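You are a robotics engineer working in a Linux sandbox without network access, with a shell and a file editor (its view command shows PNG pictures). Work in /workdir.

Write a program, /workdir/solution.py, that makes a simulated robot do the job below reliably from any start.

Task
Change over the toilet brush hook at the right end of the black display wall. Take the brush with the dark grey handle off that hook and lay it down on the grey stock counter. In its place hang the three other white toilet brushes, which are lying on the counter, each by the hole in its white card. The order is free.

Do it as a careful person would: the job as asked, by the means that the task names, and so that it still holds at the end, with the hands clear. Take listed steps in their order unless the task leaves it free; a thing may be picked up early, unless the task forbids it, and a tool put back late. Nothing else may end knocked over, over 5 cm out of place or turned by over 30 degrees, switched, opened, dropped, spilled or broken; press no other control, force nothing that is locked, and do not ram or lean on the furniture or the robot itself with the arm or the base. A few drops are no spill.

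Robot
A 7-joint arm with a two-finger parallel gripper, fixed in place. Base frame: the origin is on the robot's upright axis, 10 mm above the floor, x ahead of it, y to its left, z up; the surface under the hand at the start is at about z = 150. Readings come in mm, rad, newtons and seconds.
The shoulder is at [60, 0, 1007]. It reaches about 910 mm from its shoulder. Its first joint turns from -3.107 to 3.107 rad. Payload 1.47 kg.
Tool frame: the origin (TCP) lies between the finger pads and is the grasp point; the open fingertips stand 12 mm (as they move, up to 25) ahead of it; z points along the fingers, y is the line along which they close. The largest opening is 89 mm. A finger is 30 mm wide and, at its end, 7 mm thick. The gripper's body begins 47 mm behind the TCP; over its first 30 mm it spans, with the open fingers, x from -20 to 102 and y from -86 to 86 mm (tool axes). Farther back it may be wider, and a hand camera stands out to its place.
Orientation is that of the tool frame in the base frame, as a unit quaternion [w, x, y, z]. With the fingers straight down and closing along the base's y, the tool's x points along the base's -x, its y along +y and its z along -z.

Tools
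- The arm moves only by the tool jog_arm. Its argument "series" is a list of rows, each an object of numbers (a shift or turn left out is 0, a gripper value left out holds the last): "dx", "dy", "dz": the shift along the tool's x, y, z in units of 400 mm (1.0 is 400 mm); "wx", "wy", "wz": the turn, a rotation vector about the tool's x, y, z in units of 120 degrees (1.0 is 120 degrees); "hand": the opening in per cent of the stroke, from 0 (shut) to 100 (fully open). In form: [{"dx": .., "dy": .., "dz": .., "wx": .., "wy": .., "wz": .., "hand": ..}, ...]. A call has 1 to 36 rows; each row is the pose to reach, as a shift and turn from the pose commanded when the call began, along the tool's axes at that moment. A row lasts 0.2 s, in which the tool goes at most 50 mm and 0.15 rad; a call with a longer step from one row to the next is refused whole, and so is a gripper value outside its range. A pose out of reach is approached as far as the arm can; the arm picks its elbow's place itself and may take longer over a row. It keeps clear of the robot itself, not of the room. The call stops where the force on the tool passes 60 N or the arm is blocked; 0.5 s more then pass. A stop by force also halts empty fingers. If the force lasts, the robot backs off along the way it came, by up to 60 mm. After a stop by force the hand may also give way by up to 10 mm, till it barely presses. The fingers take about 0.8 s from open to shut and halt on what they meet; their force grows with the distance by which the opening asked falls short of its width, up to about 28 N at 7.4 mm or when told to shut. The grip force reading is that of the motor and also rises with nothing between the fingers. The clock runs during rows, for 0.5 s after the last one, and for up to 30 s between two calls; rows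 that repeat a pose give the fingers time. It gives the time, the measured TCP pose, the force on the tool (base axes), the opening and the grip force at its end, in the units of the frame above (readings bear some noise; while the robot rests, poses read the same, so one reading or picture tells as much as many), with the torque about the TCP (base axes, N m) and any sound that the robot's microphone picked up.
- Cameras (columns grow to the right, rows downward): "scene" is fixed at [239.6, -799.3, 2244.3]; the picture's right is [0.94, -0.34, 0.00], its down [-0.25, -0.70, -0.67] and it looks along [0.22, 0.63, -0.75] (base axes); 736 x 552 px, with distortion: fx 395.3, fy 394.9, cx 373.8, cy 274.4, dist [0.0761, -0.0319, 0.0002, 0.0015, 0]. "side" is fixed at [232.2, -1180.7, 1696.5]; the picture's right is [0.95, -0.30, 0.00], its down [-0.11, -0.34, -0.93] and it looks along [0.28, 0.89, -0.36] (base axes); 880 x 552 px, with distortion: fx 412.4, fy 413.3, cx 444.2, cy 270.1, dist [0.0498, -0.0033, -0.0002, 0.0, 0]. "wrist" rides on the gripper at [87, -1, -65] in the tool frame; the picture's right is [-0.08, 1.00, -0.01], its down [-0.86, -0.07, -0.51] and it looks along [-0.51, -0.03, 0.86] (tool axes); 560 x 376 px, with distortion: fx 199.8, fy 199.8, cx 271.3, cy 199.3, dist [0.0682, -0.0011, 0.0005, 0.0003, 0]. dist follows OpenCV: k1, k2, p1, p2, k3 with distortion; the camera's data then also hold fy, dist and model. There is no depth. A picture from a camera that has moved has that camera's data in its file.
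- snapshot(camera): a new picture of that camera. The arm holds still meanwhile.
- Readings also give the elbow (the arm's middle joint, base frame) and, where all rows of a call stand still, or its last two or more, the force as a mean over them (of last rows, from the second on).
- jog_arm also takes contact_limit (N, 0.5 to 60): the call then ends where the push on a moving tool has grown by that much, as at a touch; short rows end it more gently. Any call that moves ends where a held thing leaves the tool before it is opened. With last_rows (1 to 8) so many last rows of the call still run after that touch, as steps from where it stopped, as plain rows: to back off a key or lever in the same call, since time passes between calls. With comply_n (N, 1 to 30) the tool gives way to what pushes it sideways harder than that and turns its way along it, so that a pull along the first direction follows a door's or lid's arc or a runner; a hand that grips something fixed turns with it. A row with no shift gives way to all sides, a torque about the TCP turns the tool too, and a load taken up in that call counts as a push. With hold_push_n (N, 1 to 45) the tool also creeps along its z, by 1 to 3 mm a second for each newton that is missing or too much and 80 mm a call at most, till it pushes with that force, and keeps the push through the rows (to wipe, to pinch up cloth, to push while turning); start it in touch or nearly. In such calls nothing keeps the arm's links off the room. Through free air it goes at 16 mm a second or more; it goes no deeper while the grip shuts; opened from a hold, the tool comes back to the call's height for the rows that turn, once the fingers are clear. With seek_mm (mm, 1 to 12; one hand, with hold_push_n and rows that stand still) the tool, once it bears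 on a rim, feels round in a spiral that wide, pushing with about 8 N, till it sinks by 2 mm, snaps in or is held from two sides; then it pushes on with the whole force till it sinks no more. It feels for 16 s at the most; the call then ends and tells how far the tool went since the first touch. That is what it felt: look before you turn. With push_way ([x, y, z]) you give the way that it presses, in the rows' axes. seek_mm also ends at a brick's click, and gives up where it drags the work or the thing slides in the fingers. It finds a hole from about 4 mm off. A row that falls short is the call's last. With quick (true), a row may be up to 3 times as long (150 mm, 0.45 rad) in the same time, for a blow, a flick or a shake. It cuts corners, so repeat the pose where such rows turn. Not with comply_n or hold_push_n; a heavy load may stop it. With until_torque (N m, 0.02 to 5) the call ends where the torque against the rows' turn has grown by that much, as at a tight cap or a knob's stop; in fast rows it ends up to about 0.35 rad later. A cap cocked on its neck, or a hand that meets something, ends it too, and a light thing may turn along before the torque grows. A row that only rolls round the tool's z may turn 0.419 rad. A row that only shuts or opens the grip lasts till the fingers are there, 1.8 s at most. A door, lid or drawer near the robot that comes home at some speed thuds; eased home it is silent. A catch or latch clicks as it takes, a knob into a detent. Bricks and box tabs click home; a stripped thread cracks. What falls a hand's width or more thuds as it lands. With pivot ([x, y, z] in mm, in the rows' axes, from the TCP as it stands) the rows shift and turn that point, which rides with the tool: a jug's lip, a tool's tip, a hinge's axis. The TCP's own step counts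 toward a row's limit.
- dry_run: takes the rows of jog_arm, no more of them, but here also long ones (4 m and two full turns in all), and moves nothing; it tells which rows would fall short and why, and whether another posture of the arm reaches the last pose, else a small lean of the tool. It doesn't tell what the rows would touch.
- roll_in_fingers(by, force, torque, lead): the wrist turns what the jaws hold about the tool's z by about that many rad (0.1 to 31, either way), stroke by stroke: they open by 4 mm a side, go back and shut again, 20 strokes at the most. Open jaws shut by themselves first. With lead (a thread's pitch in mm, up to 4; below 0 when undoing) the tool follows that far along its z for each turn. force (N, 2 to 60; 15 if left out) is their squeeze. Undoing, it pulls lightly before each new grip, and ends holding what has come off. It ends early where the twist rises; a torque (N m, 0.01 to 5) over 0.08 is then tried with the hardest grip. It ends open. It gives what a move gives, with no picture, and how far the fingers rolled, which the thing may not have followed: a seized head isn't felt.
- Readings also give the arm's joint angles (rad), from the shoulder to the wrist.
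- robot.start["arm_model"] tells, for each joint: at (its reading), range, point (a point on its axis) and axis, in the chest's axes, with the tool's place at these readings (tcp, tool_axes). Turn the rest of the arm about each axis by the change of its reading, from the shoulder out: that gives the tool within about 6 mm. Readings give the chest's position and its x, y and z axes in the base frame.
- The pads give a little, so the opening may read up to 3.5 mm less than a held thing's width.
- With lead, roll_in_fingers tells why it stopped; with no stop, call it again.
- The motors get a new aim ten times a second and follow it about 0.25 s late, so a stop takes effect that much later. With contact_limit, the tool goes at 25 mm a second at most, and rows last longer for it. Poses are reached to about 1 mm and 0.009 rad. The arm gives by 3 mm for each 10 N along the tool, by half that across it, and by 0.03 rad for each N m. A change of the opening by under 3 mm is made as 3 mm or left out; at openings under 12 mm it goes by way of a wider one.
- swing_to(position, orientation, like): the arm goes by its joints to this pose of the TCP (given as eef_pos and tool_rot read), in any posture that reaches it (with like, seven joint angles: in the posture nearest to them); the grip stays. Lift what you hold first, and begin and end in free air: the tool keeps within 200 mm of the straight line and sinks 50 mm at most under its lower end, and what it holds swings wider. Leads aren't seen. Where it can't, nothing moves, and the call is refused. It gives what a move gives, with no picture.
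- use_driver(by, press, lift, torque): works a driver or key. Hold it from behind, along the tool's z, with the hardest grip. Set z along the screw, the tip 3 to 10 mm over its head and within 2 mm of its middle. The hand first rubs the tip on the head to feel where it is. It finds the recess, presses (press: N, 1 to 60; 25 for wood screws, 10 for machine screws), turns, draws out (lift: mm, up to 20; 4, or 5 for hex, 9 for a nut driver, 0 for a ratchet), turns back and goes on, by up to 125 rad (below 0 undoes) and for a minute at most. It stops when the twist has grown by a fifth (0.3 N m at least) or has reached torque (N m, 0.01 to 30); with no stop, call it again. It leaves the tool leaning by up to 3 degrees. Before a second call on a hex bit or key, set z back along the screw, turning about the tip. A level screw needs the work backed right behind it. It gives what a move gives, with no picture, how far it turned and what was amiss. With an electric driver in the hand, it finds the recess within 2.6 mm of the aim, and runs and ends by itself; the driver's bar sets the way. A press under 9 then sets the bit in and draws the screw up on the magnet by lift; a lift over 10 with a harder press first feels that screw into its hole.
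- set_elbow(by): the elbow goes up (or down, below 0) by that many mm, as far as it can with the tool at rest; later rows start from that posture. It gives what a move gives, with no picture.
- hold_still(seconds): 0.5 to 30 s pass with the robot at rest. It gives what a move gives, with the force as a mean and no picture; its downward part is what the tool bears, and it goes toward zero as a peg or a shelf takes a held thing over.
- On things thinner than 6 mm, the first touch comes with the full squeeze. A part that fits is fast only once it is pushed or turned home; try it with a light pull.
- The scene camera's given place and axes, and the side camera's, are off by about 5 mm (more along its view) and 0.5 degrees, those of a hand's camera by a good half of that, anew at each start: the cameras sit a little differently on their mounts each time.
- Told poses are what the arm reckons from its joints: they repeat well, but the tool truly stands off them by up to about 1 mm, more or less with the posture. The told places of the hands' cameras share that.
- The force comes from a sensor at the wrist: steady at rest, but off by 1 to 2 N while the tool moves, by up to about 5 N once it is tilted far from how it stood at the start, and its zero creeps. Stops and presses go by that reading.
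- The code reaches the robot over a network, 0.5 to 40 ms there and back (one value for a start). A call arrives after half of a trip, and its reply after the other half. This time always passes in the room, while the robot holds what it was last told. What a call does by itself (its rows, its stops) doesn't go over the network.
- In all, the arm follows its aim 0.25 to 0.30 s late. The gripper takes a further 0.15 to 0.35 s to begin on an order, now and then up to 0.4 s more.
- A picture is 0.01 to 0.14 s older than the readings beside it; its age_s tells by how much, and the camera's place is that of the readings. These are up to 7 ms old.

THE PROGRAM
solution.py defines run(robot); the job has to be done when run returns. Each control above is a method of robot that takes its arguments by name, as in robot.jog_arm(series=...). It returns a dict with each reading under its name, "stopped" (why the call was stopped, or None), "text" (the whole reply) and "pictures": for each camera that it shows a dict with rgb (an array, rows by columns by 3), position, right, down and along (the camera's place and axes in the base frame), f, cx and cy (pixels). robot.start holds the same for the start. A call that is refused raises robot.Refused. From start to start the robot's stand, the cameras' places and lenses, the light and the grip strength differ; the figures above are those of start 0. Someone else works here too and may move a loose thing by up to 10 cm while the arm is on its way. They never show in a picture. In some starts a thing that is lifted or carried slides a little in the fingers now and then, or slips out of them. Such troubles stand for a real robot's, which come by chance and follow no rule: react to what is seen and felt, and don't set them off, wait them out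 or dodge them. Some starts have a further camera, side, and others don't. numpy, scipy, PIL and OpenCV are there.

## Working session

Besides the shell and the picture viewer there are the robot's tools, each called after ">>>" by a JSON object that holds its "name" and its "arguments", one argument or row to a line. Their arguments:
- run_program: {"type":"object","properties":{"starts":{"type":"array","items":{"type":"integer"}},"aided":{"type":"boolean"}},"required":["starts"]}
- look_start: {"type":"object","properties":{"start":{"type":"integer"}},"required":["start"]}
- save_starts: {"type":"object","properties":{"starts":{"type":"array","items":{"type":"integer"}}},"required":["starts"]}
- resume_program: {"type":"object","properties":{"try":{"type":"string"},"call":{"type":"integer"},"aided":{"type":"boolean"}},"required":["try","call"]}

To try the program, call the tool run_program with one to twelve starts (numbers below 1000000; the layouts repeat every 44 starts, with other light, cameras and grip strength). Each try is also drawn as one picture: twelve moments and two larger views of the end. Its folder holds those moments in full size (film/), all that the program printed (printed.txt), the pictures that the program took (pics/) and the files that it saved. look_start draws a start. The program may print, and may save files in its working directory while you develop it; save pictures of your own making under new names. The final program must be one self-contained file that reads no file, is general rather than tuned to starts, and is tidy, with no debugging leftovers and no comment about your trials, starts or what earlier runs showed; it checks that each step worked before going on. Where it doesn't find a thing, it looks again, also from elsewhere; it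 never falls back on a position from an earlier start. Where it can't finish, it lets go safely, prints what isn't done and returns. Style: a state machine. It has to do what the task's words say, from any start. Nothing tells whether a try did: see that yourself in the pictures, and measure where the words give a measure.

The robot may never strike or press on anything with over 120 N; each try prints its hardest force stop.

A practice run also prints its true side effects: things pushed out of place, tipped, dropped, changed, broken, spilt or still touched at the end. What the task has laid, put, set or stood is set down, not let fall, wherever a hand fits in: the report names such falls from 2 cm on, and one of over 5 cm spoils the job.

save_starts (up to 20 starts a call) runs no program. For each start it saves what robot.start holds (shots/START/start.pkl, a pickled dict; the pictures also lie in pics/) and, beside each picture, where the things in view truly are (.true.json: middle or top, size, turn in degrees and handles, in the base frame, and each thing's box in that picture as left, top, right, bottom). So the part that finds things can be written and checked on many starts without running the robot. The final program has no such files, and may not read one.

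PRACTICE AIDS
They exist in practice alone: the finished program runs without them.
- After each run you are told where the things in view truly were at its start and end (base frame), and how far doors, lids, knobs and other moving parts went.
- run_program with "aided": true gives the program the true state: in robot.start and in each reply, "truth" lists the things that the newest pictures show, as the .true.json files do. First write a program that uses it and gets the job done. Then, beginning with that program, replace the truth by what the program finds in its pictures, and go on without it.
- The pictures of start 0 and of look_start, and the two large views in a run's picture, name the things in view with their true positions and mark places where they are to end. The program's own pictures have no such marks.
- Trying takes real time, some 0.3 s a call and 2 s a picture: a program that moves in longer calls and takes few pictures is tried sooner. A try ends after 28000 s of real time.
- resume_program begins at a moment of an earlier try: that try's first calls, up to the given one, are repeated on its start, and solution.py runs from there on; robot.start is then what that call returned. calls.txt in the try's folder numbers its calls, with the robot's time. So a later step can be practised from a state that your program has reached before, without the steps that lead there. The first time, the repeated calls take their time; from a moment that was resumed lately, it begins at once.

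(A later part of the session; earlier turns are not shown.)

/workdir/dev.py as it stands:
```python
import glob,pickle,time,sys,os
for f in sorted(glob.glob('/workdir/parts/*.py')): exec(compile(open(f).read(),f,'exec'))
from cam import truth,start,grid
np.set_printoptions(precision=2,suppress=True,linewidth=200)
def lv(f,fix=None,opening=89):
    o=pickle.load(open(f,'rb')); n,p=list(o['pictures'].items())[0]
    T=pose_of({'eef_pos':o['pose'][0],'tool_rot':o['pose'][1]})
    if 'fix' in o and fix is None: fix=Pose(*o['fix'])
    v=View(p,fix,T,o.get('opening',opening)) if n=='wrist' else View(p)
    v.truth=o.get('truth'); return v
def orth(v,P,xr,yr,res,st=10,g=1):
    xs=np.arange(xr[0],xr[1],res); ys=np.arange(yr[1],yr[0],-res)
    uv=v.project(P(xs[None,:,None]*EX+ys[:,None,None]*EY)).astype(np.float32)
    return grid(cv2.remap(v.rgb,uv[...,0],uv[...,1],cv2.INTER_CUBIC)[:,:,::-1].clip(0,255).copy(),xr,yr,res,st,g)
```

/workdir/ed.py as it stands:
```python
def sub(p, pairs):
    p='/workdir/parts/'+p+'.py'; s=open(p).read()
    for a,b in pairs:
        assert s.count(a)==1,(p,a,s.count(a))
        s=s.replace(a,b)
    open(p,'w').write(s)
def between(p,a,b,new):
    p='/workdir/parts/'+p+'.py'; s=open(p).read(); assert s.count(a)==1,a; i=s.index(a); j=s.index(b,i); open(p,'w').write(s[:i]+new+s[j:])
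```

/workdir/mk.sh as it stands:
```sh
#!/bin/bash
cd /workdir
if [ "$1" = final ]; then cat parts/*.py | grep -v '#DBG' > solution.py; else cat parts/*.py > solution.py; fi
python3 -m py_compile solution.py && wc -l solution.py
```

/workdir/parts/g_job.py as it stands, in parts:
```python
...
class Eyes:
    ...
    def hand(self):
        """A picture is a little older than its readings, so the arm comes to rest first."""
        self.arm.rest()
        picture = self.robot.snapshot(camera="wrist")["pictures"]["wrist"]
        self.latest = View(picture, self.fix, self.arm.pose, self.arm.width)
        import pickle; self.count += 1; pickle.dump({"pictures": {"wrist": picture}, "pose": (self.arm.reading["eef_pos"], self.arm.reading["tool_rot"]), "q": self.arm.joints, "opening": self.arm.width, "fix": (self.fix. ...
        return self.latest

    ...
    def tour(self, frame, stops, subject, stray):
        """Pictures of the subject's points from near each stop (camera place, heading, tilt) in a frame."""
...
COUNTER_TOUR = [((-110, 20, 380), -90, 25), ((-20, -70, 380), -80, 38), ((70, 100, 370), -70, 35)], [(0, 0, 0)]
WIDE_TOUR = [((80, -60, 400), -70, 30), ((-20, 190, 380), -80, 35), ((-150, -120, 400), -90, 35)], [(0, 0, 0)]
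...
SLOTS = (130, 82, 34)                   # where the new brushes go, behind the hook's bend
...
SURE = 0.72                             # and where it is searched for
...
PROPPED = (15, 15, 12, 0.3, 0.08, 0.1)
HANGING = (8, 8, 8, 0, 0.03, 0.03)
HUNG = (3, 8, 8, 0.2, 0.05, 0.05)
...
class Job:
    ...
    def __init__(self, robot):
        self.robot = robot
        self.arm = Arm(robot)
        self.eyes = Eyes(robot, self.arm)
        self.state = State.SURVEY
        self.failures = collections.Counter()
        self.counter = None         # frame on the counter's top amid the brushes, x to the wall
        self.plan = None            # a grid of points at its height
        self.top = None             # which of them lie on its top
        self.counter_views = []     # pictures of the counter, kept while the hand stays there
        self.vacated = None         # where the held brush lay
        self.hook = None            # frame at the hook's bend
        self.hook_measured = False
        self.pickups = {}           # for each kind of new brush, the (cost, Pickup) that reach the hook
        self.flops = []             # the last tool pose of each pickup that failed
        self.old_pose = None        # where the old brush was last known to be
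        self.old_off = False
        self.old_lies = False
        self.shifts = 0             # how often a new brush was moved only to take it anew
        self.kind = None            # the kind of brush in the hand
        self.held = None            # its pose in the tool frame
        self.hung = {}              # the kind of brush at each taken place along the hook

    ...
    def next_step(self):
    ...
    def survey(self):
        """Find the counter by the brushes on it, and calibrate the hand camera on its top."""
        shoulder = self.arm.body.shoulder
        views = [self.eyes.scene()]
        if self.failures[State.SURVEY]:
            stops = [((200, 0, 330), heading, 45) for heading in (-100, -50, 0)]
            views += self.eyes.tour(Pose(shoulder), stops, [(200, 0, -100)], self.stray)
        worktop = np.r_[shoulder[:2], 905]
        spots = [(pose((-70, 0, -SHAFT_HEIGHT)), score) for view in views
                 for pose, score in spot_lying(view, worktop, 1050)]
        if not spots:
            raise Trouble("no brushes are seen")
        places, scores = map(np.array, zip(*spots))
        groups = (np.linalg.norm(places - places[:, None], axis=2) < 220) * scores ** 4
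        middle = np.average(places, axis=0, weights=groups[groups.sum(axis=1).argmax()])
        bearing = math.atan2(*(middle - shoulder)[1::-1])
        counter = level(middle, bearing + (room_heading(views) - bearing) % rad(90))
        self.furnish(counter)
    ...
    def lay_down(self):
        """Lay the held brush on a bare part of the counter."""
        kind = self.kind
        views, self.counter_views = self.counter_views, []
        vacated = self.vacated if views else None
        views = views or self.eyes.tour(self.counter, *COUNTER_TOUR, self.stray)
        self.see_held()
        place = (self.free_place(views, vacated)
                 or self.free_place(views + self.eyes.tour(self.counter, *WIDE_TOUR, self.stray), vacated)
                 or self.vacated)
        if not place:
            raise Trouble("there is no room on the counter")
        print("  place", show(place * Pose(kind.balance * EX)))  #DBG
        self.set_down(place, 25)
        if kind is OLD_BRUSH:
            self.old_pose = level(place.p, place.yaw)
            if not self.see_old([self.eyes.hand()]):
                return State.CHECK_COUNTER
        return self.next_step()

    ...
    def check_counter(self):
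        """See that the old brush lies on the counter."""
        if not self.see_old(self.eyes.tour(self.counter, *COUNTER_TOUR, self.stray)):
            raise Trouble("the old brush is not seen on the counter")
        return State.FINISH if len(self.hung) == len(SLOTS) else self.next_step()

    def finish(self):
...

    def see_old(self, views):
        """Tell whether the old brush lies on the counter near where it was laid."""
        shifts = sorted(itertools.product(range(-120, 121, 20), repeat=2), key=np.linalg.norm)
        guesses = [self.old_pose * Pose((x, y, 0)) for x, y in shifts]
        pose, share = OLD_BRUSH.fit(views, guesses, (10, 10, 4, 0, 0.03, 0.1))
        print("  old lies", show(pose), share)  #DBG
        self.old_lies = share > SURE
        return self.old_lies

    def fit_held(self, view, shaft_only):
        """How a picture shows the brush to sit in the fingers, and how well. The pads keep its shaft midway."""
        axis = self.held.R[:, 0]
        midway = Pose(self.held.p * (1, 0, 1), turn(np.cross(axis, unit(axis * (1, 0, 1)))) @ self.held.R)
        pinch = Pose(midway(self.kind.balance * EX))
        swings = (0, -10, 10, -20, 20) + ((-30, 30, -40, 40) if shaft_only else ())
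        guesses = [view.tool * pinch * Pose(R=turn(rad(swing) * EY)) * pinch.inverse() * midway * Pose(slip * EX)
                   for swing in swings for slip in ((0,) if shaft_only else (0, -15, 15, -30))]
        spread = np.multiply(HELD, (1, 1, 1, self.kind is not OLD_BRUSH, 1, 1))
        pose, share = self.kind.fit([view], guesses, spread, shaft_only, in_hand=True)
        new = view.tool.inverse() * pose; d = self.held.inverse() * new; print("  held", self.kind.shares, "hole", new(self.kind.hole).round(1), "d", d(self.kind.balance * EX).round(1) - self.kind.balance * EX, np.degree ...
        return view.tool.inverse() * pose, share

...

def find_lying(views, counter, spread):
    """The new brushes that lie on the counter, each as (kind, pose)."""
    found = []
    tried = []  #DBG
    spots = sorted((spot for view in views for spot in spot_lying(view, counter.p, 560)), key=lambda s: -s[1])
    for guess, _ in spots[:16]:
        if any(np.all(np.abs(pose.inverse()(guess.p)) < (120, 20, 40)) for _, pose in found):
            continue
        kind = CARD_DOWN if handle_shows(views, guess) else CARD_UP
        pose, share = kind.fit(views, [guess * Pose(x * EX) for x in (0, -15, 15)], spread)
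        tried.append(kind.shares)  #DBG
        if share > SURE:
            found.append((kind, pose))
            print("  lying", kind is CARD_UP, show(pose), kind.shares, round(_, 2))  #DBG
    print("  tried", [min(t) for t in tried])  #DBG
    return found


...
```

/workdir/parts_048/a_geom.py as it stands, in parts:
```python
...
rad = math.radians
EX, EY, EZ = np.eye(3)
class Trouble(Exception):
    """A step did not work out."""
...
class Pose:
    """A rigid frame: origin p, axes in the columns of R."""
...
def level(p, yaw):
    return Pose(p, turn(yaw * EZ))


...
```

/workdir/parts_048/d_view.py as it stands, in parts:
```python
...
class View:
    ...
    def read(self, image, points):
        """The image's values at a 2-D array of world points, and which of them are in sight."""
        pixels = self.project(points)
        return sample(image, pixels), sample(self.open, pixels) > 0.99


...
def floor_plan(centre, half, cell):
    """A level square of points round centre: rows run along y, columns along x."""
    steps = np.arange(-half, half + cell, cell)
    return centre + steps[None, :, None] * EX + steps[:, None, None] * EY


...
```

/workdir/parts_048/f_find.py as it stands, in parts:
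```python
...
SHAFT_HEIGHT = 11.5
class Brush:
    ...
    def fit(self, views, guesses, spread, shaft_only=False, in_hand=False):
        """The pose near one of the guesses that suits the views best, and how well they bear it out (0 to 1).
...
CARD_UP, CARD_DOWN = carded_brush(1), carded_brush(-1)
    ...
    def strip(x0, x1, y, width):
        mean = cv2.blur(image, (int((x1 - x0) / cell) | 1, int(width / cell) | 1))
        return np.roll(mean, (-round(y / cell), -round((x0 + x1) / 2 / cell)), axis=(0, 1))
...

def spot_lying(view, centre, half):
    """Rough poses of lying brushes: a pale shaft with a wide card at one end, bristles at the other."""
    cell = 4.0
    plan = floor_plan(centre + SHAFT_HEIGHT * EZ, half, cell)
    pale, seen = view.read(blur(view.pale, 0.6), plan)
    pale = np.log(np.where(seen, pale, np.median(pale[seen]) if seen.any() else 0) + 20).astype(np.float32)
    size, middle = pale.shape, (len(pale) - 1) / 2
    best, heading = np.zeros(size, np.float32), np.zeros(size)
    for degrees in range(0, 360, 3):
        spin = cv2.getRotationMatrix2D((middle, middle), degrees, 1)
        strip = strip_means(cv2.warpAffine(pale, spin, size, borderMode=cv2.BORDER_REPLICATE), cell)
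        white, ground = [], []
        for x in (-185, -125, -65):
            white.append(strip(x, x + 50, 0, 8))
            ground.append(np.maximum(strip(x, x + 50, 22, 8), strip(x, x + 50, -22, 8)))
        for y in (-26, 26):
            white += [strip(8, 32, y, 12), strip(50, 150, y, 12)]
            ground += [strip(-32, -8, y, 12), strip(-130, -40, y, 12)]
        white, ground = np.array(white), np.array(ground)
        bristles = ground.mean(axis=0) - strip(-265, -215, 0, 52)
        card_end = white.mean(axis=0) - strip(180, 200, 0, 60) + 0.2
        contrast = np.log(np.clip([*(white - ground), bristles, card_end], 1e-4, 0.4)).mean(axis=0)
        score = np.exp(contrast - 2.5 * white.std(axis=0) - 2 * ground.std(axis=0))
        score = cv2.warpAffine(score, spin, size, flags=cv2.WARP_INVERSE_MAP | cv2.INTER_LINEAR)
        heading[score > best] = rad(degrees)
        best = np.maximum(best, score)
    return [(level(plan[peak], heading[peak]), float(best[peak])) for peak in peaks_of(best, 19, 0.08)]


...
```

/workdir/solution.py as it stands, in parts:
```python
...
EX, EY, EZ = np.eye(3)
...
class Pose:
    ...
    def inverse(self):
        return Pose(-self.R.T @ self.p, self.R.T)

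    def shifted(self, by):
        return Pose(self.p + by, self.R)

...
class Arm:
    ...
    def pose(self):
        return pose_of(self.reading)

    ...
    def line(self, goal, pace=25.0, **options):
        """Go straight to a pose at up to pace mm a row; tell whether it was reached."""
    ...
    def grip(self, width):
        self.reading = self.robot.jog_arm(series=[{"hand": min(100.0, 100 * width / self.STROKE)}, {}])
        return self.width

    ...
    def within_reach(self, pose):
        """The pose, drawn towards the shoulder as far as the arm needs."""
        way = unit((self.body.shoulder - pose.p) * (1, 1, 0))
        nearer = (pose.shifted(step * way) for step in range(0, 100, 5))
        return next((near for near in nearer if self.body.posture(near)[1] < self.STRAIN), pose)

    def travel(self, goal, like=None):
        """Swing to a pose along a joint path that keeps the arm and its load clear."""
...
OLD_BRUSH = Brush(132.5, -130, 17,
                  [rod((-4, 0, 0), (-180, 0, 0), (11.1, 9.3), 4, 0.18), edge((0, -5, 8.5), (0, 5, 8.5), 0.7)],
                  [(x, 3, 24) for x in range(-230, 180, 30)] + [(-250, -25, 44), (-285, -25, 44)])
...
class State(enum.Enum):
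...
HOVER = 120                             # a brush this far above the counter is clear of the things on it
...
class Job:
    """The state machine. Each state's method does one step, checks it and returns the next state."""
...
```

```bash
cd /workdir && cat > inject.py <<'E'


_rise, _set_down, _n = Job.rise, Job.set_down, [0, 0]
def _drop(self):
    print("  INJECT drop")
    self.arm.grip(30); self.arm.grip(0)
def rise(self):
    if self.kind and self.state is State.PICK:
        _n[0] += 1
        if _n[0] in (1, 3, 6):
            self.arm.line(self.arm.within_reach(self.arm.pose.shifted({1: 40, 3: 110, 6: 110}[_n[0]] * EZ)), 10)
            _drop(self)
    _rise(self)
def set_down(self, place, highest):
    if self.kind is OLD_BRUSH and int(self.counter.p[2] * 10) % 2:
        self.arm.travel(self.arm.within_reach((place * self.held.inverse()).shifted(HOVER * EZ)))
        _drop(self)
    _set_down(self, place, highest)
Job.rise, Job.set_down = rise, set_down
E
./mk.sh; cat inject.py >> solution.py; python3 -m py_compile solution.py
```

```text
1485 solution.py
```

>>> {"name": "run_program", "arguments": {
  "starts": [290,296,302,305,309,314]
}}

```text
start 290: the program ran to its end; ended at 788 s after 628 calls; force stops 0; side effects: rim brush was dropped, not set down; picture: runs/049_start290/film.png
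truly, at the start (base frame, mm): rim brush middle [579.0, -225.0, 1461.0], turned -139.0 degrees; stock counter worktop top [-244.0, -974.0, 914.0], turned -139.0 degrees; orange-handled curved toilet brush middle [41.0, -683.0, 927.0], turned 41.0 degrees; brush hook top [663.0, -297.0, 1664.0], turned -139.0 degrees; orange-handled curved toilet brush middle [213.0, -622.0, 926.0], turned 41.0 degrees; brown-handled curved toilet brush middle [71.0, -577.0, 926.0], turned -139.0 degrees
truly, at the end (base frame, mm): rim brush middle [-58.0, -789.0, 929.0], turned -146.0 degrees; stock counter worktop top [-244.0, -974.0, 914.0], turned -139.0 degrees; orange-handled curved toilet brush middle [593.0, -219.0, 1445.0], turned -140.0 degrees; brush hook top [663.0, -297.0, 1664.0], turned -139.0 degrees; orange-handled curved toilet brush middle [659.0, -288.0, 1445.0], turned 41.0 degrees; brown-handled curved toilet brush middle [628.0, -253.0, 1445.0], turned 41.0 degrees; light switch rocker middle [238.0, -952.0, 1247.0], turned to 7.0 degrees (shut -7.0, open 7.0)
truly, parts that move: top stock counter drawer slides from 0 (shut) to 475 (open) mm: 0 at the start, 0 to 0 on the way, 0 at the end; light switch rocker turns from -7 (shut) to 7 (open) degrees: 7 at the start, 7 to 7 on the way, 7 at the end; brush ticket holder turns from 0 (shut) to 80 (open) degrees: 0 at the start, 0 to 0 on the way, 0 at the end; squeegee ticket holder turns from 0 (shut) to 120 (open) degrees: 0 at the start, 0 to 0 on the way, 0 at the end; second squeegee ticket holder turns from 0 (shut) to 120 (open) degrees: 0 at the start, 0 to 0 on the way, 0 at the end; mop ticket holder turns from 0 (shut) to 120 (open) degrees: 0 at the start, 0 to 0 on the way, 0 at the end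; second stock counter drawer slides from 0 (shut) to 475 (open) mm: 0 at the start, 0 to 0 on the way, 0 at the end
LAY_DOWN: the brush slipped out
PICK: the brush slipped out
PICK: the brush slipped out
PICK: the brush slipped out
CHECK_COUNTER: the old brush is not seen on the counter
CHECK_COUNTER: the old brush is not seen on the counter
CHECK_COUNTER: the old brush is not seen on the counter
CHECK_COUNTER: the old brush is not seen on the counter
CHECK_COUNTER: the old brush is not seen on the counter
CHECK_COUNTER: the old brush is not seen on the counter
Not done: the brush with the dark grey handle is not seen lying on the counter

start 296: the program ran to its end; ended at 795 s after 621 calls; force stops 0; side effects: rim brush was dropped, not set down; picture: runs/049_start296/film.png
truly, at the start (base frame, mm): rim brush middle [552.0, -234.0, 1447.0], turned -138.0 degrees; orange-handled curved toilet brush middle [24.0, -705.0, 914.0], turned 42.0 degrees; brush hook top [637.0, -304.0, 1651.0], turned -138.0 degrees; orange-handled curved toilet brush middle [195.0, -640.0, 913.0], turned 42.0 degrees; brown-handled curved toilet brush middle [52.0, -599.0, 912.0], turned -138.0 degrees
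truly, at the end (base frame, mm): rim brush middle [-101.0, -830.0, 916.0], turned -124.0 degrees; orange-handled curved toilet brush middle [563.0, -227.0, 1432.0], turned -138.0 degrees; brush hook top [637.0, -304.0, 1651.0], turned -138.0 degrees; orange-handled curved toilet brush middle [631.0, -294.0, 1432.0], turned 42.0 degrees; brown-handled curved toilet brush middle [601.0, -261.0, 1432.0], turned 42.0 degrees; light switch rocker middle [228.0, -969.0, 1234.0], turned to 7.0 degrees (shut -7.0, open 7.0)
truly, parts that move: light switch rocker turns from -7 (shut) to 7 (open) degrees: 7 at the start, 7 to 7 on the way, 7 at the end; top stock counter drawer slides from 0 (shut) to 475 (open) mm: 0 at the start, 0 to 0 on the way, 0 at the end; brush ticket holder turns from 0 (shut) to 80 (open) degrees: 0 at the start, 0 to 0 on the way, 0 at the end; squeegee ticket holder turns from 0 (shut) to 120 (open) degrees: 0 at the start, 0 to 0 on the way, 0 at the end; second squeegee ticket holder turns from 0 (shut) to 120 (open) degrees: 0 at the start, 0 to 0 on the way, 0 at the end; second stock counter drawer slides from 0 (shut) to 475 (open) mm: 0 at the start, 0 to 0 on the way, 0 at the end
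LAY_DOWN: the brush slipped out
PICK: the brush slipped out
PICK: the brush slipped out
PICK: the brush slipped out
CHECK_COUNTER: the old brush is not seen on the counter
CHECK_COUNTER: the old brush is not seen on the counter
CHECK_COUNTER: the old brush is not seen on the counter
CHECK_COUNTER: the old brush is not seen on the counter
CHECK_COUNTER: the old brush is not seen on the counter
CHECK_COUNTER: the old brush is not seen on the counter
Not done: the brush with the dark grey handle is not seen lying on the counter

start 302: the program ran to its end; ended at 809 s after 602 calls; force stops 0; side effects: none; picture: runs/049_start302/film.png
truly, at the start (base frame, mm): rim brush middle [398.0, 259.0, 1449.0], turned -85.0 degrees; orange-handled curved toilet brush middle [457.0, -446.0, 916.0], turned 95.0 degrees; brush hook top [505.0, 285.0, 1653.0], turned -85.0 degrees; orange-handled curved toilet brush middle [508.0, -270.0, 915.0], turned 95.0 degrees; brown-handled curved toilet brush middle [389.0, -360.0, 914.0], turned -85.0 degrees
truly, at the end (base frame, mm): rim brush middle [527.0, -572.0, 918.0], turned -85.0 degrees; orange-handled curved toilet brush middle [444.0, 277.0, 1434.0], turned -85.0 degrees; brush hook top [505.0, 285.0, 1653.0], turned -85.0 degrees; orange-handled curved toilet brush middle [494.0, 287.0, 1434.0], turned 96.0 degrees; brown-handled curved toilet brush middle [400.0, 278.0, 1434.0], turned 96.0 degrees; light switch rocker middle [791.0, -442.0, 1236.0], turned to 7.0 degrees (shut -7.0, open 7.0)
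truly, parts that move: light switch rocker turns from -7 (shut) to 7 (open) degrees: 7 at the start, 7 to 7 on the way, 7 at the end; top stock counter drawer slides from 0 (shut) to 475 (open) mm: 0 at the start, 0 to 0 on the way, 0 at the end; brush ticket holder turns from 0 (shut) to 80 (open) degrees: 11.3 at the start, 11.3 to 11.3 on the way, 11.3 at the end; squeegee ticket holder turns from 0 (shut) to 120 (open) degrees: 0 at the start, 0 to 0 on the way, 0 at the end; second squeegee ticket holder turns from 0 (shut) to 120 (open) degrees: 0 at the start, 0 to 0 on the way, 0 at the end; mop ticket holder turns from 0 (shut) to 120 (open) degrees: 0 at the start, 0 to 0 on the way, 0 at the end
PICK: the brush slipped out
PICK: the brush slipped out
PICK: the brush slipped out
Done: the hook is changed over.

start 305: the program ran to its end; ended at 785 s after 614 calls; force stops 0; side effects: rim brush was dropped, not set down; picture: runs/049_start305/film.png
truly, at the start (base frame, mm): rim brush middle [529.0, 301.0, 1447.0], turned -87.0 degrees; stock counter worktop top [620.0, -809.0, 901.0], turned -87.0 degrees; orange-handled curved toilet brush middle [563.0, -406.0, 914.0], turned 93.0 degrees; brush hook top [637.0, 323.0, 1650.0], turned -87.0 degrees; orange-handled curved toilet brush middle [620.0, -232.0, 912.0], turned 93.0 degrees; brown-handled curved toilet brush middle [498.0, -317.0, 912.0], turned -87.0 degrees
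truly, at the end (base frame, mm): rim brush middle [588.0, -526.0, 916.0], turned -81.0 degrees; stock counter worktop top [620.0, -809.0, 901.0], turned -87.0 degrees; orange-handled curved toilet brush middle [530.0, 314.0, 1431.0], turned -87.0 degrees; brush hook top [637.0, 323.0, 1650.0], turned -87.0 degrees; orange-handled curved toilet brush middle [626.0, 325.0, 1431.0], turned 93.0 degrees; brown-handled curved toilet brush middle [579.0, 322.0, 1431.0], turned 93.0 degrees; light switch rocker middle [897.0, -414.0, 1234.0], turned to 7.0 degrees (shut -7.0, open 7.0); top stock counter drawer middle [537.0, -425.0, 770.0], slid to 0.0 (shut 0.0, open 475.0)
truly, parts that move: top stock counter drawer slides from 0 (shut) to 475 (open) mm: 0 at the start, 0 to 0 on the way, 0 at the end; light switch rocker turns from -7 (shut) to 7 (open) degrees: 7 at the start, 7 to 7 on the way, 7 at the end; brush ticket holder turns from 0 (shut) to 80 (open) degrees: 0 at the start, 0 to 0 on the way, 0 at the end; squeegee ticket holder turns from 0 (shut) to 120 (open) degrees: 0 at the start, 0 to 0 on the way, 0 at the end; second squeegee ticket holder turns from 0 (shut) to 120 (open) degrees: 0 at the start, 0 to 0 on the way, 0 at the end; mop ticket holder turns from 0 (shut) to 120 (open) degrees: 0 at the start, 0 to 0 on the way, 0 at the end; second stock counter drawer slides from 0 (shut) to 475 (open) mm: 0 at the start, 0 to 0 on the way, 0 at the end
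LAY_DOWN: the brush slipped out
PICK: the brush slipped out
PICK: the brush slipped out
PICK: the brush slipped out
CHECK_COUNTER: the old brush is not seen on the counter
CHECK_COUNTER: the old brush is not seen on the counter
CHECK_COUNTER: the old brush is not seen on the counter
CHECK_COUNTER: the old brush is not seen on the counter
CHECK_COUNTER: the old brush is not seen on the counter
CHECK_COUNTER: the old brush is not seen on the counter
Not done: the brush with the dark grey handle is not seen lying on the counter

start 309: the program ran to its end; ended at 810 s after 633 calls; force stops 0; side effects: rim brush was dropped, not set down; picture: runs/049_start309/film.png
truly, at the start (base frame, mm): rim brush middle [512.0, 298.0, 1449.0], turned -93.0 degrees; orange-handled curved toilet brush middle [474.0, -408.0, 916.0], turned 87.0 degrees; brush hook top [622.0, 309.0, 1652.0], turned -93.0 degrees; orange-handled curved toilet brush middle [549.0, -241.0, 915.0], turned 87.0 degrees; brown-handled curved toilet brush middle [419.0, -313.0, 914.0], turned -93.0 degrees
truly, at the end (base frame, mm): rim brush middle [514.0, -551.0, 918.0], turned -93.0 degrees; orange-handled curved toilet brush middle [564.0, 309.0, 1433.0], turned -90.0 degrees; brush hook top [622.0, 309.0, 1652.0], turned -93.0 degrees; orange-handled curved toilet brush middle [614.0, 312.0, 1434.0], turned 88.0 degrees; brown-handled curved toilet brush middle [519.0, 317.0, 1434.0], turned 86.0 degrees; light switch rocker middle [805.0, -450.0, 1236.0], turned to 7.0 degrees (shut -7.0, open 7.0); top stock counter drawer middle [446.0, -425.0, 772.0], slid to 0.0 (shut 0.0, open 475.0)
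truly, parts that move: light switch rocker turns from -7 (shut) to 7 (open) degrees: 7 at the start, 7 to 7 on the way, 7 at the end; top stock counter drawer slides from 0 (shut) to 475 (open) mm: 0 at the start, 0 to 0 on the way, 0 at the end; brush ticket holder turns from 0 (shut) to 80 (open) degrees: 0 at the start, 0 to 0 on the way, 0 at the end; squeegee ticket holder turns from 0 (shut) to 120 (open) degrees: 0 at the start, 0 to 0 on the way, 0 at the end; second squeegee ticket holder turns from 0 (shut) to 120 (open) degrees: 0 at the start, 0 to 0 on the way, 0 at the end; second stock counter drawer slides from 0 (shut) to 475 (open) mm: 0 at the start, 0 to 0 on the way, 0 at the end; third stock counter drawer slides from 0 (shut) to 475 (open) mm: 0 at the start, 0 to 0 on the way, 0 at the end
LAY_DOWN: the brush slipped out
PICK: the brush slipped out
PICK: the brush slipped out
PICK: the brush slipped out
CHECK_COUNTER: the old brush is not seen on the counter
CHECK_COUNTER: the old brush is not seen on the counter
CHECK_COUNTER: the old brush is not seen on the counter
CHECK_COUNTER: the old brush is not seen on the counter
CHECK_COUNTER: the old brush is not seen on the counter
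CHECK_COUNTER: the old brush is not seen on the counter
Not done: the brush with the dark grey handle is not seen lying on the counter

start 314: the program ran to its end; ended at 850 s after 644 calls; force stops 0; side effects: rim brush was dropped, not set down; brush was dropped, not set down; brush was dropped, not set down; picture: runs/049_start314/film.png
truly, at the start (base frame, mm): rim brush middle [162.0, 543.0, 1456.0], turned -41.0 degrees; stock counter worktop top [1024.0, -163.0, 910.0], turned -41.0 degrees; orange-handled curved toilet brush middle [679.0, 43.0, 923.0], turned 139.0 degrees; brush hook top [221.0, 636.0, 1659.0], turned -41.0 degrees; orange-handled curved toilet brush middle [609.0, 239.0, 921.0], turned 139.0 degrees; brown-handled curved toilet brush middle [623.0, 115.0, 921.0], turned -41.0 degrees
truly, at the end (base frame, mm): rim brush middle [828.0, -15.0, 925.0], turned -57.0 degrees; stock counter worktop top [1024.0, -163.0, 910.0], turned -41.0 degrees; orange-handled curved toilet brush middle [190.0, 596.0, 1440.0], turned -40.0 degrees; brush hook top [221.0, 636.0, 1659.0], turned -41.0 degrees; orange-handled curved toilet brush middle [214.0, 631.0, 1440.0], turned 139.0 degrees; brown-handled curved toilet brush middle [152.0, 560.0, 1440.0], turned 139.0 degrees; light switch rocker middle [932.0, 311.0, 1243.0], turned to 7.0 degrees (shut -7.0, open 7.0); top stock counter drawer middle [690.0, 44.0, 779.0], slid to 0.0 (shut 0.0, open 475.0)
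truly, parts that move: light switch rocker turns from -7 (shut) to 7 (open) degrees: 7 at the start, 7 to 7 on the way, 7 at the end; top stock counter drawer slides from 0 (shut) to 475 (open) mm: 0 at the start, 0 to 0 on the way, 0 at the end; brush ticket holder turns from 0 (shut) to 80 (open) degrees: 0 at the start, 0 to 0 on the way, 0 at the end; squeegee ticket holder turns from 0 (shut) to 120 (open) degrees: 0 at the start, 0 to 0 on the way, 0 at the end; mop ticket holder turns from 0 (shut) to 120 (open) degrees: 0 at the start, 0 to 0 on the way, 0 at the end; second stock counter drawer slides from 0 (shut) to 475 (open) mm: 0 at the start, 0 to 0 on the way, 0 at the end; third stock counter drawer slides from 0 (shut) to 475 (open) mm: 0 at the start, 0 to 0 on the way, 0 at the end
LAY_DOWN: the brush slipped out
PICK: the brush slipped out
PICK: the brush slipped out
PICK: the brush slipped out
CHECK_COUNTER: the old brush is not seen on the counter
CHECK_COUNTER: the old brush is not seen on the counter
CHECK_COUNTER: the old brush is not seen on the counter
CHECK_COUNTER: the old brush is not seen on the counter
CHECK_COUNTER: the old brush is not seen on the counter
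CHECK_COUNTER: the old brush is not seen on the counter
Not done: the brush with the dark grey handle is not seen lying on the counter
```

```bash
cd /workdir && ./mk.sh; grep "INJECT\|laid at\|hangs\|^  lying\|take\|^==\|borne\|grip" runs/049_start314/log.txt | sed 's/  */ /g' | cut -c1-110 | awk '/== LAY/{f=1} f'; sed -n 105,182p parts/f_find.py
```

```text
1485 solution.py
== LAY_DOWN 119.1
 INJECT drop
== MEASURE_HOOK 148.6
== PICK 175.6
 lying True [658. 285.2 919.6] [-1.4 0.6 48.8] [0.99, 0.99, 0.98] 0.33
 lying True [574.5 65.6 919.9] [ -0.9 0.5 -131. ] [0.91, 0.99, 0.98] 0.31
 lying False [638.3 -13.5 922.4] [ 0.8 -0.2 -131.1] [0.83, 0.98, 0.98] 0.27
 take True [658. 285.2 919.6] [-1.4 0.6 48.8] 0/48/-2 True
 grip 18.5 [0.3, 0.0, 0.6] 28.2
 INJECT drop
== PICK 225.6
 lying True [654.4 283.8 920.1] [-1.3 0.6 46.2] [0.99, 0.99, 0.98] 0.32
 lying True [574.4 65.4 920.2] [ -0.8 0.6 -131. ] [0.86, 0.99, 0.98] 0.32
 lying False [638.3 -13.5 922.5] [ 1.2 -0.3 -131.2] [0.83, 0.98, 0.98] 0.27
 take True [654.4 283.8 920.1] [-1.3 0.6 46.2] 0/48/-2 True
 grip 18.5 [0.3, -0.3, 0.3] 28.0
== HANG 264.8
 borne [-0.5, 1.7, 3.0] [34.5 0.3 -3.1]
 borne [-1.2, 1.2, 2.4] [129.9 0.2 -3.4]
 hangs [121.6 1. -4.3] [0.98, 0.98, 0.95] [ 215.8 626.5 1506.1] [-0.9 0.5 49.2]
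== PICK 326.9
 lying True [574.5 65.7 920.5] [ -0.6 0.5 -131. ] [0.97, 0.99, 0.98] 0.31
 lying False [638.3 -13.2 923. ] [ 1.1 -0.2 -131.1] [0.82, 0.98, 0.98] 0.26
 take True [574.5 65.7 920.5] [ -0.6 0.5 -131. ] 0/0/6 False
 grip 18.8 [-0.7, -0.1, 0.3] 28.2
 INJECT drop
== PICK 372.5
 lying True [542.3 110.9 919.7] [ -1. 0.6 -144.5] [0.96, 0.99, 0.98] 0.32
 lying False [638.3 -14.7 922.1] [ 1.1 -0.2 -131.6] [0.83, 0.98, 0.98] 0.23
 take False [638.3 -14.7 922.1] [ 1.1 -0.2 -131.6] 0/0/6 False
 grip 18.8 [-0.8, 0.0, -0.2] 27.8
== LAY_DOWN 406.8
 laid at 1.7 True [-0.7, -0.1, 0.5]
== PICK 423.9
 lying True [542.1 111. 919.6] [ -1.1 0.5 -144.6] [0.99, 0.99, 0.98] 0.32
 lying False [614.8 40.8 921.8] [ 1.3 -0.2 -145.6] [0.83, 0.99, 0.98] 0.26
 take False [614.8 40.8 921.8] [ 1.3 -0.2 -145.6] 0/0/6 False
 grip 18.8 [-0.8, -0.3, 0.0] 28.1
== LAY_DOWN 462.2
 laid at 11.4 True [-0.9, -0.7, 0.4]
== PICK 484.5
 lying True [542.5 110.9 920.3] [ -1.5 0.6 -144.6] [0.99, 0.99, 0.98] 0.3
 lying False [740.8 109.4 936.8] [ 2.8 -2.9 49.4] [0.86, 0.99, 0.98] 0.2
 take False [740.8 109.4 936.8] [ 2.8 -2.9 49.4] 0/44/-2 True
 grip 18.5 [-0.8, -0.7, -0.3] 28.2
 INJECT drop
== PICK 528.0
 lying True [542.2 111.2 920. ] [ -0.5 0.5 -144.3] [0.99, 0.99, 0.98] 0.32
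 lying False [751.2 110.8 922.1] [ 0.9 0. 45.5] [0.87, 0.99, 0.98] 0.22
 take False [751.2 110.8 922.1] [ 0.9 0. 45.5] 0/44/-2 True
 grip 18.5 [-0.7, -0.3, 0.2] 28.0
== HANG 565.4
 borne [-0.9, 1.2, 1.7] [33.9 -1. -6.9]
 borne [-1.2, 1.3, 1.4] [81.5 -1.6 -6.9]
 hangs [85.6 1.9 -4. ] [0.98, 0.95, 0.95] [ 184.7 596.7 1506.6] [ 0.3 0.8 50. ]
== PICK 624.3
 lying True [542.1 111.5 920. ] [ -0.8 0.5 -144.3] [0.99, 0.99, 0.98] 0.31
 take True [542.1 111.5 920. ] [ -0.8 0.5 -144.3] 0/0/6 False
 grip 18.8 [-0.9, -0.1, 0.3] 28.0
== LAY_DOWN 660.0
 laid at 1.7 True [-0.2, -0.5, -0.1]
== PICK 683.3
 lying True [774.5 104.6 919.9] [-1.6 0.6 38.9] [0.81, 0.99, 0.98] 0.25
 take True [774.5 104.6 919.9] [-1.6 0.6 38.9] 0/48/-2 True
 grip 18.5 [-0.2, -0.4, -0.6] 27.7
== HANG 719.2
 borne [-1.3, 1.0, 2.2] [33.7 1.5 -2.9]
 hangs [28.6 2.8 -3.3] [0.57, 0.98, 0.95] [ 155.5 557.6 1507.3] [-1.5 -0. 49.6]
== CHECK_HOOK 770.2
== CHECK_COUNTER 791.1
== CHECK_COUNTER 804.5
== CHECK_COUNTER 812.8
== CHECK_COUNTER 822.7
== CHECK_COUNTER 831.4
== CHECK_COUNTER 840.5
        bristles = ground.mean(axis=0) - strip(-265, -215, 0, 52)
        card_end = white.mean(axis=0) - strip(180, 200, 0, 60) + 0.2
        contrast = np.log(np.clip([*(white - ground), bristles, card_end], 1e-4, 0.4)).mean(axis=0)
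        score = np.exp(contrast - 2.5 * white.std(axis=0) - 2 * ground.std(axis=0))
        score = cv2.warpAffine(score, spin, size, flags=cv2.WARP_INVERSE_MAP | cv2.INTER_LINEAR)
        heading[score > best] = rad(degrees)
        best = np.maximum(best, score)
    return [(level(plan[peak], heading[peak]), float(best[peak])) for peak in peaks_of(best, 19, 0.08)]


def spot_hanging(views, frame, low, high):
    """Places in a box where an upright white shaft ends under a dark handle, as all views agree."""
    cell = 4.0
    xs, ys, zs = (np.arange(a, b, step) for a, b, step in zip(low, high, (2 * cell, cell, cell)))
    wall = ys[:, None, None] * EY + zs[None, :, None] * EZ
    images = [np.log(view.pale + 20) for view in views]
    score = np.ones((len(xs), len(ys), len(zs)), np.float32)
    for layer, x in zip(score, xs):
        for view, image in zip(views, images):
            pale, seen = view.read(image, frame(wall + x * EX))
            strip = strip_means(pale, cell)
            contrasts = [strip(z, z + 40, 0, 4) - np.maximum(strip(z, z + 40, 28, 8), strip(z, z + 40, -28, 8))
                         for z in (-44, -84)]
            contrasts += [strip(-24, -4, 0, 4) - strip(4, z, 0, 4) for z in (24, 80)]
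            layer *= seen * np.maximum(0, np.min(contrasts, axis=0))
    score **= 1 / len(views)
    return [(frame((xs[i], ys[j], zs[k])), float(score[i, j, k])) for i, j, k in peaks_of(score, 15, 0.25)]


def fit_hook(views, guess, shifts, spread):
    """The pose of the hook's bend from its grey wire before coloured goods, and the tip's support."""
    radii = (WIRE_RADIUS, WIRE_RADIUS)
    tip, bar = rod(0.1 * TIP, 0.95 * TIP, radii, 1), rod((3, 0, 0), (90, 0, 0), radii, 2)
    sights = [(view, view.pale - 1.5 * view.rgb.max(axis=2), np.r_[tip, bar]) for view in views]
    fits = [fit_outline(sights, guess * Pose(shift * EX), spread, (8, 4, 2, 2), 2.5) for shift in shifts]
    return max(((pose, support(np.array(hits)[:, :len(tip)])) for pose, hits in fits), key=lambda fit: fit[1])


def room_heading(views):
    """The direction of the room's level edges, to within a quarter turn."""
    trials = np.radians(np.arange(0, 90, 0.05))
    votes = np.zeros(len(trials))
    for view in views:
        lines = cv2.createLineSegmentDetector().detect(np.uint8(16 * np.sqrt(view.grey.clip(0, 254))))[0][:, 0]
        lengths = np.linalg.norm(lines[:, :2] - lines[:, 2:], axis=1)
        normals = unit(np.cross(view.rays(lines[:, :2]), view.rays(lines[:, 2:])))
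        useful = (lengths > 20) & (np.abs(normals[:, 2]) > 0.1) & (np.abs(normals[:, 2]) < 0.95)
        useful &= sample(view.open, (lines[None, :, :2] + lines[None, :, 2:]) / 2)[0] > 0.5
        headings = np.arctan2(normals[useful, 1], normals[useful, 0])
        votes += np.exp((np.cos(4 * (headings - trials[:, None])) - 1) / (4 * rad(1)) ** 2) @ lengths[useful]
    return float(trials[votes.argmax()])


def bare_counter(views, plan):
    """Where the counter's top is bare, and where its grain, alike in several views, proves that."""
    fines, sights = zip(*(grain(view, plan) for view in views))
    tones = [blur(np.log(view.read(view.rgb, plan)[0] + 10), 1.8) for view in views]
    evens = [seen & (ndimage.maximum_filter(np.hypot(*np.gradient(tone.min(axis=2))), 5) < 0.035)
             for tone, seen in zip(tones, sights)]
    pairs = list(itertools.combinations([fine * even for fine, even in zip(fines, evens)], 2))
    alike = blur(sum(a * b for a, b in pairs), 5) / (blur(sum(np.abs(a * b) for a, b in pairs), 5) + 0.1)
    grained = ndimage.binary_opening((sum(evens) > 1) & (alike > 0.45), iterations=10)
    if not grained.any():
        raise Trouble("the counter's top is not seen")
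    votes = sum(even & (np.abs(tone - np.median(tone[grained & even], axis=0)).max(axis=2) < 0.25)
                for tone, even in zip(tones, evens) if (grained & even).any())
    bare = (votes > 0) & (grained | (2 * votes >= sum(sights)))
    holes, _ = ndimage.label(~bare)
    return bare | (np.bincount(holes.ravel())[holes] < 150), grained


def counter_top(views, plan):
    """The cells of a plan that lie safely within the counter's edges."""
    grained = bare_counter(views, plan)[1]
    rows, cols = (np.flatnonzero(count > 0.12 * count.max()) for count in (grained.sum(axis=1), grained.sum(axis=0)))
    top = np.zeros_like(grained)
    top[1:rows.max(), cols.min() + 5:max(0, cols.max() - 25)] = True
    return top
```

```bash
cd /workdir && python3 - <<'E'
from ed import *
sub('f_find',[
('''def spot_lying(view, centre, half):
    """Rough poses of lying brushes: a pale shaft with a wide card at one end, bristles at the other."""
    cell = 4.0
    plan = floor_plan(centre + SHAFT_HEIGHT * EZ, half, cell)''','''def spot_lying(view, kind, centre, half):
    """Rough poses of lying brushes: a pale shaft with a wide card or a dark handle at one end, and bristles."""
    cell = 4.0
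    plan = floor_plan(centre + kind.height * EZ, half, cell)'''),
('''        for y in (-26, 26):
            white +=''','''        for y in (-26, 26) if kind.face else ():
            white +='''),
('''        card_end = white.mean(axis=0) - strip(180, 200, 0, 60) + 0.2
        contrast = np.log(np.clip([*(white - ground), bristles, card_end], 1e-4, 0.4)).mean(axis=0)''',
'''        if kind.face:
            ends = [bristles, white.mean(axis=0) - strip(180, 200, 0, 60) + 0.2]
        else:
            ends = [bristles + 0.2, ground.mean(axis=0) - strip(8, 48, 0, 8),
                    (strip(-20, -4, 0, 8) - strip(4, 20, 0, 8)) / 5]
        contrast = np.log(np.clip([*(white - ground), *ends], 1e-4, 0.4)).mean(axis=0)'''),
])
sub('g_job',[
('spot_lying(view, worktop, 1050)','spot_lying(view, CARD_UP, worktop, 1050)'),
('''    spots = sorted((spot for view in views for spot in spot_lying(view, counter.p, 560)), key=lambda s: -s[1])
    for guess, _ in spots[:16]:''','''    for guess in guess_lying(views, CARD_UP, counter)[:16]:'''),
('kind.shares, round(_, 2))  #DBG','kind.shares)  #DBG'),
('''def find_lying(views, counter, spread):''','''def guess_lying(views, kind, counter):
    """Rough poses of brushes on the counter, the likeliest first."""
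    spots = [spot for view in views for spot in spot_lying(view, kind, counter.p, 560)]
    return [pose for pose, _ in sorted(spots, key=lambda spot: -spot[1])]


def find_lying(views, counter, spread):'''),
('''        if kind is OLD_BRUSH:
            self.old_pose = level(place.p, place.yaw)
            if not self.see_old([self.eyes.hand()]):
                return State.CHECK_COUNTER
''','''        if kind is OLD_BRUSH and not self.see_old([self.eyes.hand()], [level(place.p, place.yaw)]):
            return State.CHECK_COUNTER
'''),
('''        if not self.see_old(self.eyes.tour(self.counter, *COUNTER_TOUR, self.stray)):
            raise Trouble("the old brush is not seen on the counter")
        return State.FINISH if len(self.hung) == len(SLOTS) else self.next_step()
''','''        for tour in (COUNTER_TOUR, WIDE_TOUR):
            views = self.eyes.tour(self.counter, *tour, self.stray)
            if self.see_old(views, guess_lying(views, OLD_BRUSH, self.counter)[:8]):
                return State.FINISH if len(self.hung) == len(SLOTS) else self.next_step()
        raise Trouble("the old brush is not seen on the counter")
'''),
('self.old_pose = None        # where the old brush was last known to be','self.old_pose = None        # where the old brush hangs'),
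])
between('g_job','    def see_old(self, views):','    def fit_held(','''    def see_old(self, views, guesses):
        """Tell whether the old brush lies on the counter near one of the guesses."""
        self.old_lies = any(OLD_BRUSH.fit(views, along(guess), PROPPED_OLD)[1] > SURE for guess in guesses)
        print("  old lies", self.old_lies, len(guesses), OLD_BRUSH.shares)  #DBG
        return self.old_lies

''')
sub('g_job',[
('''        pose, share = kind.fit(views, [guess * Pose(x * EX) for x in (0, -15, 15)], spread)''','''        pose, share = kind.fit(views, along(guess), spread)'''),
('''def guess_lying(views''','''def along(pose):
    """A brush's pose, and the same a little either way along its shaft."""
    return [pose * Pose(x * EX) for x in (0, -15, 15)]


def guess_lying(views'''),
('PROPPED_OLD','LAID'),
('HANGING = (8,','LAID = (10, 10, 4, 0, 0.03, 0.1)\nHANGING = (8,'),
])
E
cat > t42.py <<'E'
exec(open('dev.py').read())
import re,io,contextlib
for r in sorted(sum((glob.glob('runs/'+a+'*') for a in sys.argv[1:]),[])):
    L=open(r+'/log.txt').read().split('\n'); num=lambda l:[float(x) for x in re.findall(r'-?\d+\.\d*',l)]
    c=num([l for l in L if l.startswith('counter')][0]); C=level(c[:3],rad(c[5]))
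    segs=[]
    for l in L:
        if l.startswith('=='): segs.append([l.split()[1],[],None])
        if l.startswith('  pic'): segs[-1][1].append(int(l.split()[1]))
        if l.startswith('  place'): segs[-1][2]=num(l)
    o=r[5:]; j=Job.__new__(Job)
    V=lambda ns:[lv(f'{r}/w{n:03d}.pkl') for n in ns]
    lay=[s for s in segs if s[0]=='LAY_DOWN'][0]; p=lay[2]
    with contextlib.redirect_stdout(io.StringIO()):
        o+=f" lay {j.see_old(V(lay[1][-1:]),[level(p[:3],rad(p[5]))*Pose(-OLD_BRUSH.balance*EX)])} {OLD_BRUSH.shares}"
        for name in ('SURVEY','PICK','CHECK_COUNTER'):
            s=[s for s in segs if s[0]==name]
            if not s: continue
            v=V(s[0][1][:3]); g=guess_lying(v,OLD_BRUSH,C)[:8]
            o+=f" | {name[:2]} "+' '.join(f'{OLD_BRUSH.fit(v,along(x),LAID)[1]:.2f}'[1:] for x in g[:5])
    print(o,flush=True)
E
export OMP_NUM_THREADS=1; (timeout 560 python3 t42.py 048 > /tmp/a1 2>&1 & timeout 560 python3 t42.py 049 044 > /tmp/a2 2>&1; wait); cat /tmp/a1 /tmp/a2
```

```text
048_start214 lay True [0.98, 0.89] | SU .77 .31 .84 .78 .28 | PI .73 .97 .73 .97 .73 | CH .74 .72 .97 .97 .74
048_start225 lay True [0.94, 0.89] | SU .23 .67 .84 .23 .84 | PI .68 .94 .68 .95 .55 | CH .70 .90 .70 .94 .56
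048_start283 lay True [0.98, 0.89] | SU .34 .75 .89 .87 .66 | PI .76 .76 .97 .97 .76 | CH .77 .77 .97 .97 .77
048_start290 lay True [0.98, 0.89] | SU .24 .79 .84 .84 .20 | PI .74 .74 .91 .91 .74 | CH .75 .75 .89 .89 .75
048_start293 lay True [0.98, 0.89] | SU .86 .26 .79 .24 .26 | PI .77 .92 .77 .93 .73 | CH .93 .77 .77 .93 .73
048_start296 lay True [0.84, 0.89] | SU .25 .80 .78 .63 .80 | PI .69 .80 .69 .80 .24 | CH .68 .83 .68 .83 .34
048_start299 lay True [0.98, 0.89] | SU .77 .30 .84 .76 .84 | PI .77 .96 .77 .96 .77 | CH .74 .96 .74 .96 .75
048_start302 lay True [0.98, 0.89] | SU .59 .27 .68 .67 .27 | PI .54 .93 .93 .62 .62 | CH .52 .90 .90 .62 .90
048_start305 lay True [0.98, 0.89] | SU .78 .21 .84 .27 .92 | PI .73 .95 .76 .95 .78 | CH .70 .95 .73 .95 .47
048_start309 lay True [0.96, 0.89] | SU .23 .68 .75 .76 .40 | PI .74 .87 .74 .88 .88 | CH .75 .92 .93 .75 .75
048_start312 lay True [0.98, 0.89] | SU .24 .71 .71 .17 .71 | PI .73 .95 .77 .95 .27 | CH .76 .95 .77 .95 .43
048_start314 lay True [0.96, 0.89] | SU .25 .46 .73 .75 .24 | PI .62 .80 .64 .24 .78 | CH .64 .82 .66 .83 .61
044_start214 lay True [0.98, 0.89] | SU .78 .29 .86 .27 .27 | PI .77 .56 .97 .97 .77
044_start225 lay True [0.98, 0.89] | SU .24 .35 .21 .83 .83 | PI .24 .79 .68 .64 .65 | CH .51 .91 .64 .20 .35
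044_start239 lay True [0.98, 0.89] | SU .26 .79 .74 .79 .80 | PI .90 .28 .66 .81 .81 | CH .91 .69 .57 .13 .22
044_start256 lay True [0.98, 0.89] | SU .81 .60 .76 .16 .76 | PI .74 .95 .95 .74 .81 | CH .73 .95 .94 .73
044_start261 lay True [0.98, 0.89] | SU .24 .84 .30 .76 .84 | PI .71 .95 .71 .95 .21 | CH .74 .95 .72 .95 .28
044_start263 lay True [0.98, 0.89] | SU .30 .28 .85 .49 .59 | PI .77 .97 .77 .97 .97 | CH .77 .77 .97 .97 .77
044_start266 lay True [0.97, 0.89] | SU .30 .83 .76 .51 .76 | PI .61 .61 .96 .96 .67 | CH .68 .91 .59 .91 .68
044_start271 lay True [0.98, 0.89] | SU .63 .23 .72 .66 .15 | PI .50 .95 .50 .95 .78 | CH .49 .95 .49 .95 .71
044_start274 lay True [0.98, 0.89] | SU .20 .20 .73 .75 .77 | PI .62 .95 .95 .64 .28 | CH .73 .94 .94 .61 .21
044_start277 lay True [0.98, 0.89] | SU .62 .62 .71 .72 .74 | PI .79 .97 .79 .97 .97 | CH .78 .96 .78 .96 .96
044_start283 lay True [0.98, 0.89] | SU .20 .81 .71 .82 .80 | PI .75 .95 .25 .90 .76 | CH .83 .95 .24 .26 .95
044_start287 lay True [0.98, 0.89] | SU .77 .30 .86 .72 .86 | PI .73 .73 .93 .93 .93 | CH .74 .74 .91 .91 .91
049_start290 lay True [0.97, 0.89] | SU .28 .78 .83 .23 .87 | PI .75 .93 .78 .93 .78 | CH .71 .89 .75 .87 .75
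049_start296 lay True [0.89, 0.89] | SU .25 .80 .76 .81 .76 | PI .66 .80 .54 .80 .21 | CH .58 .83 .58 .83 .83
049_start302 lay True [0.98, 0.89] | SU .59 .26 .65 .68 .24 | PI .54 .92 .78 .92 .59 | CH .62 .92 .59 .92 .92
049_start305 lay True [0.97, 0.89] | SU .79 .23 .86 .26 .95 | PI .67 .95 .67 .95 .25 | CH .63 .95 .63 .95 .50
049_start309 lay True [0.97, 0.89] | SU .24 .71 .78 .40 .78 | PI .75 .90 .94 .75 .90 | CH .77 .87 .87 .77 .87
049_start314 lay True [0.94, 0.89] | SU .28 .47 .75 .22 .81 | PI .71 .64 .29 .79 .73 | CH .67 .67 .83 .81 .64
```

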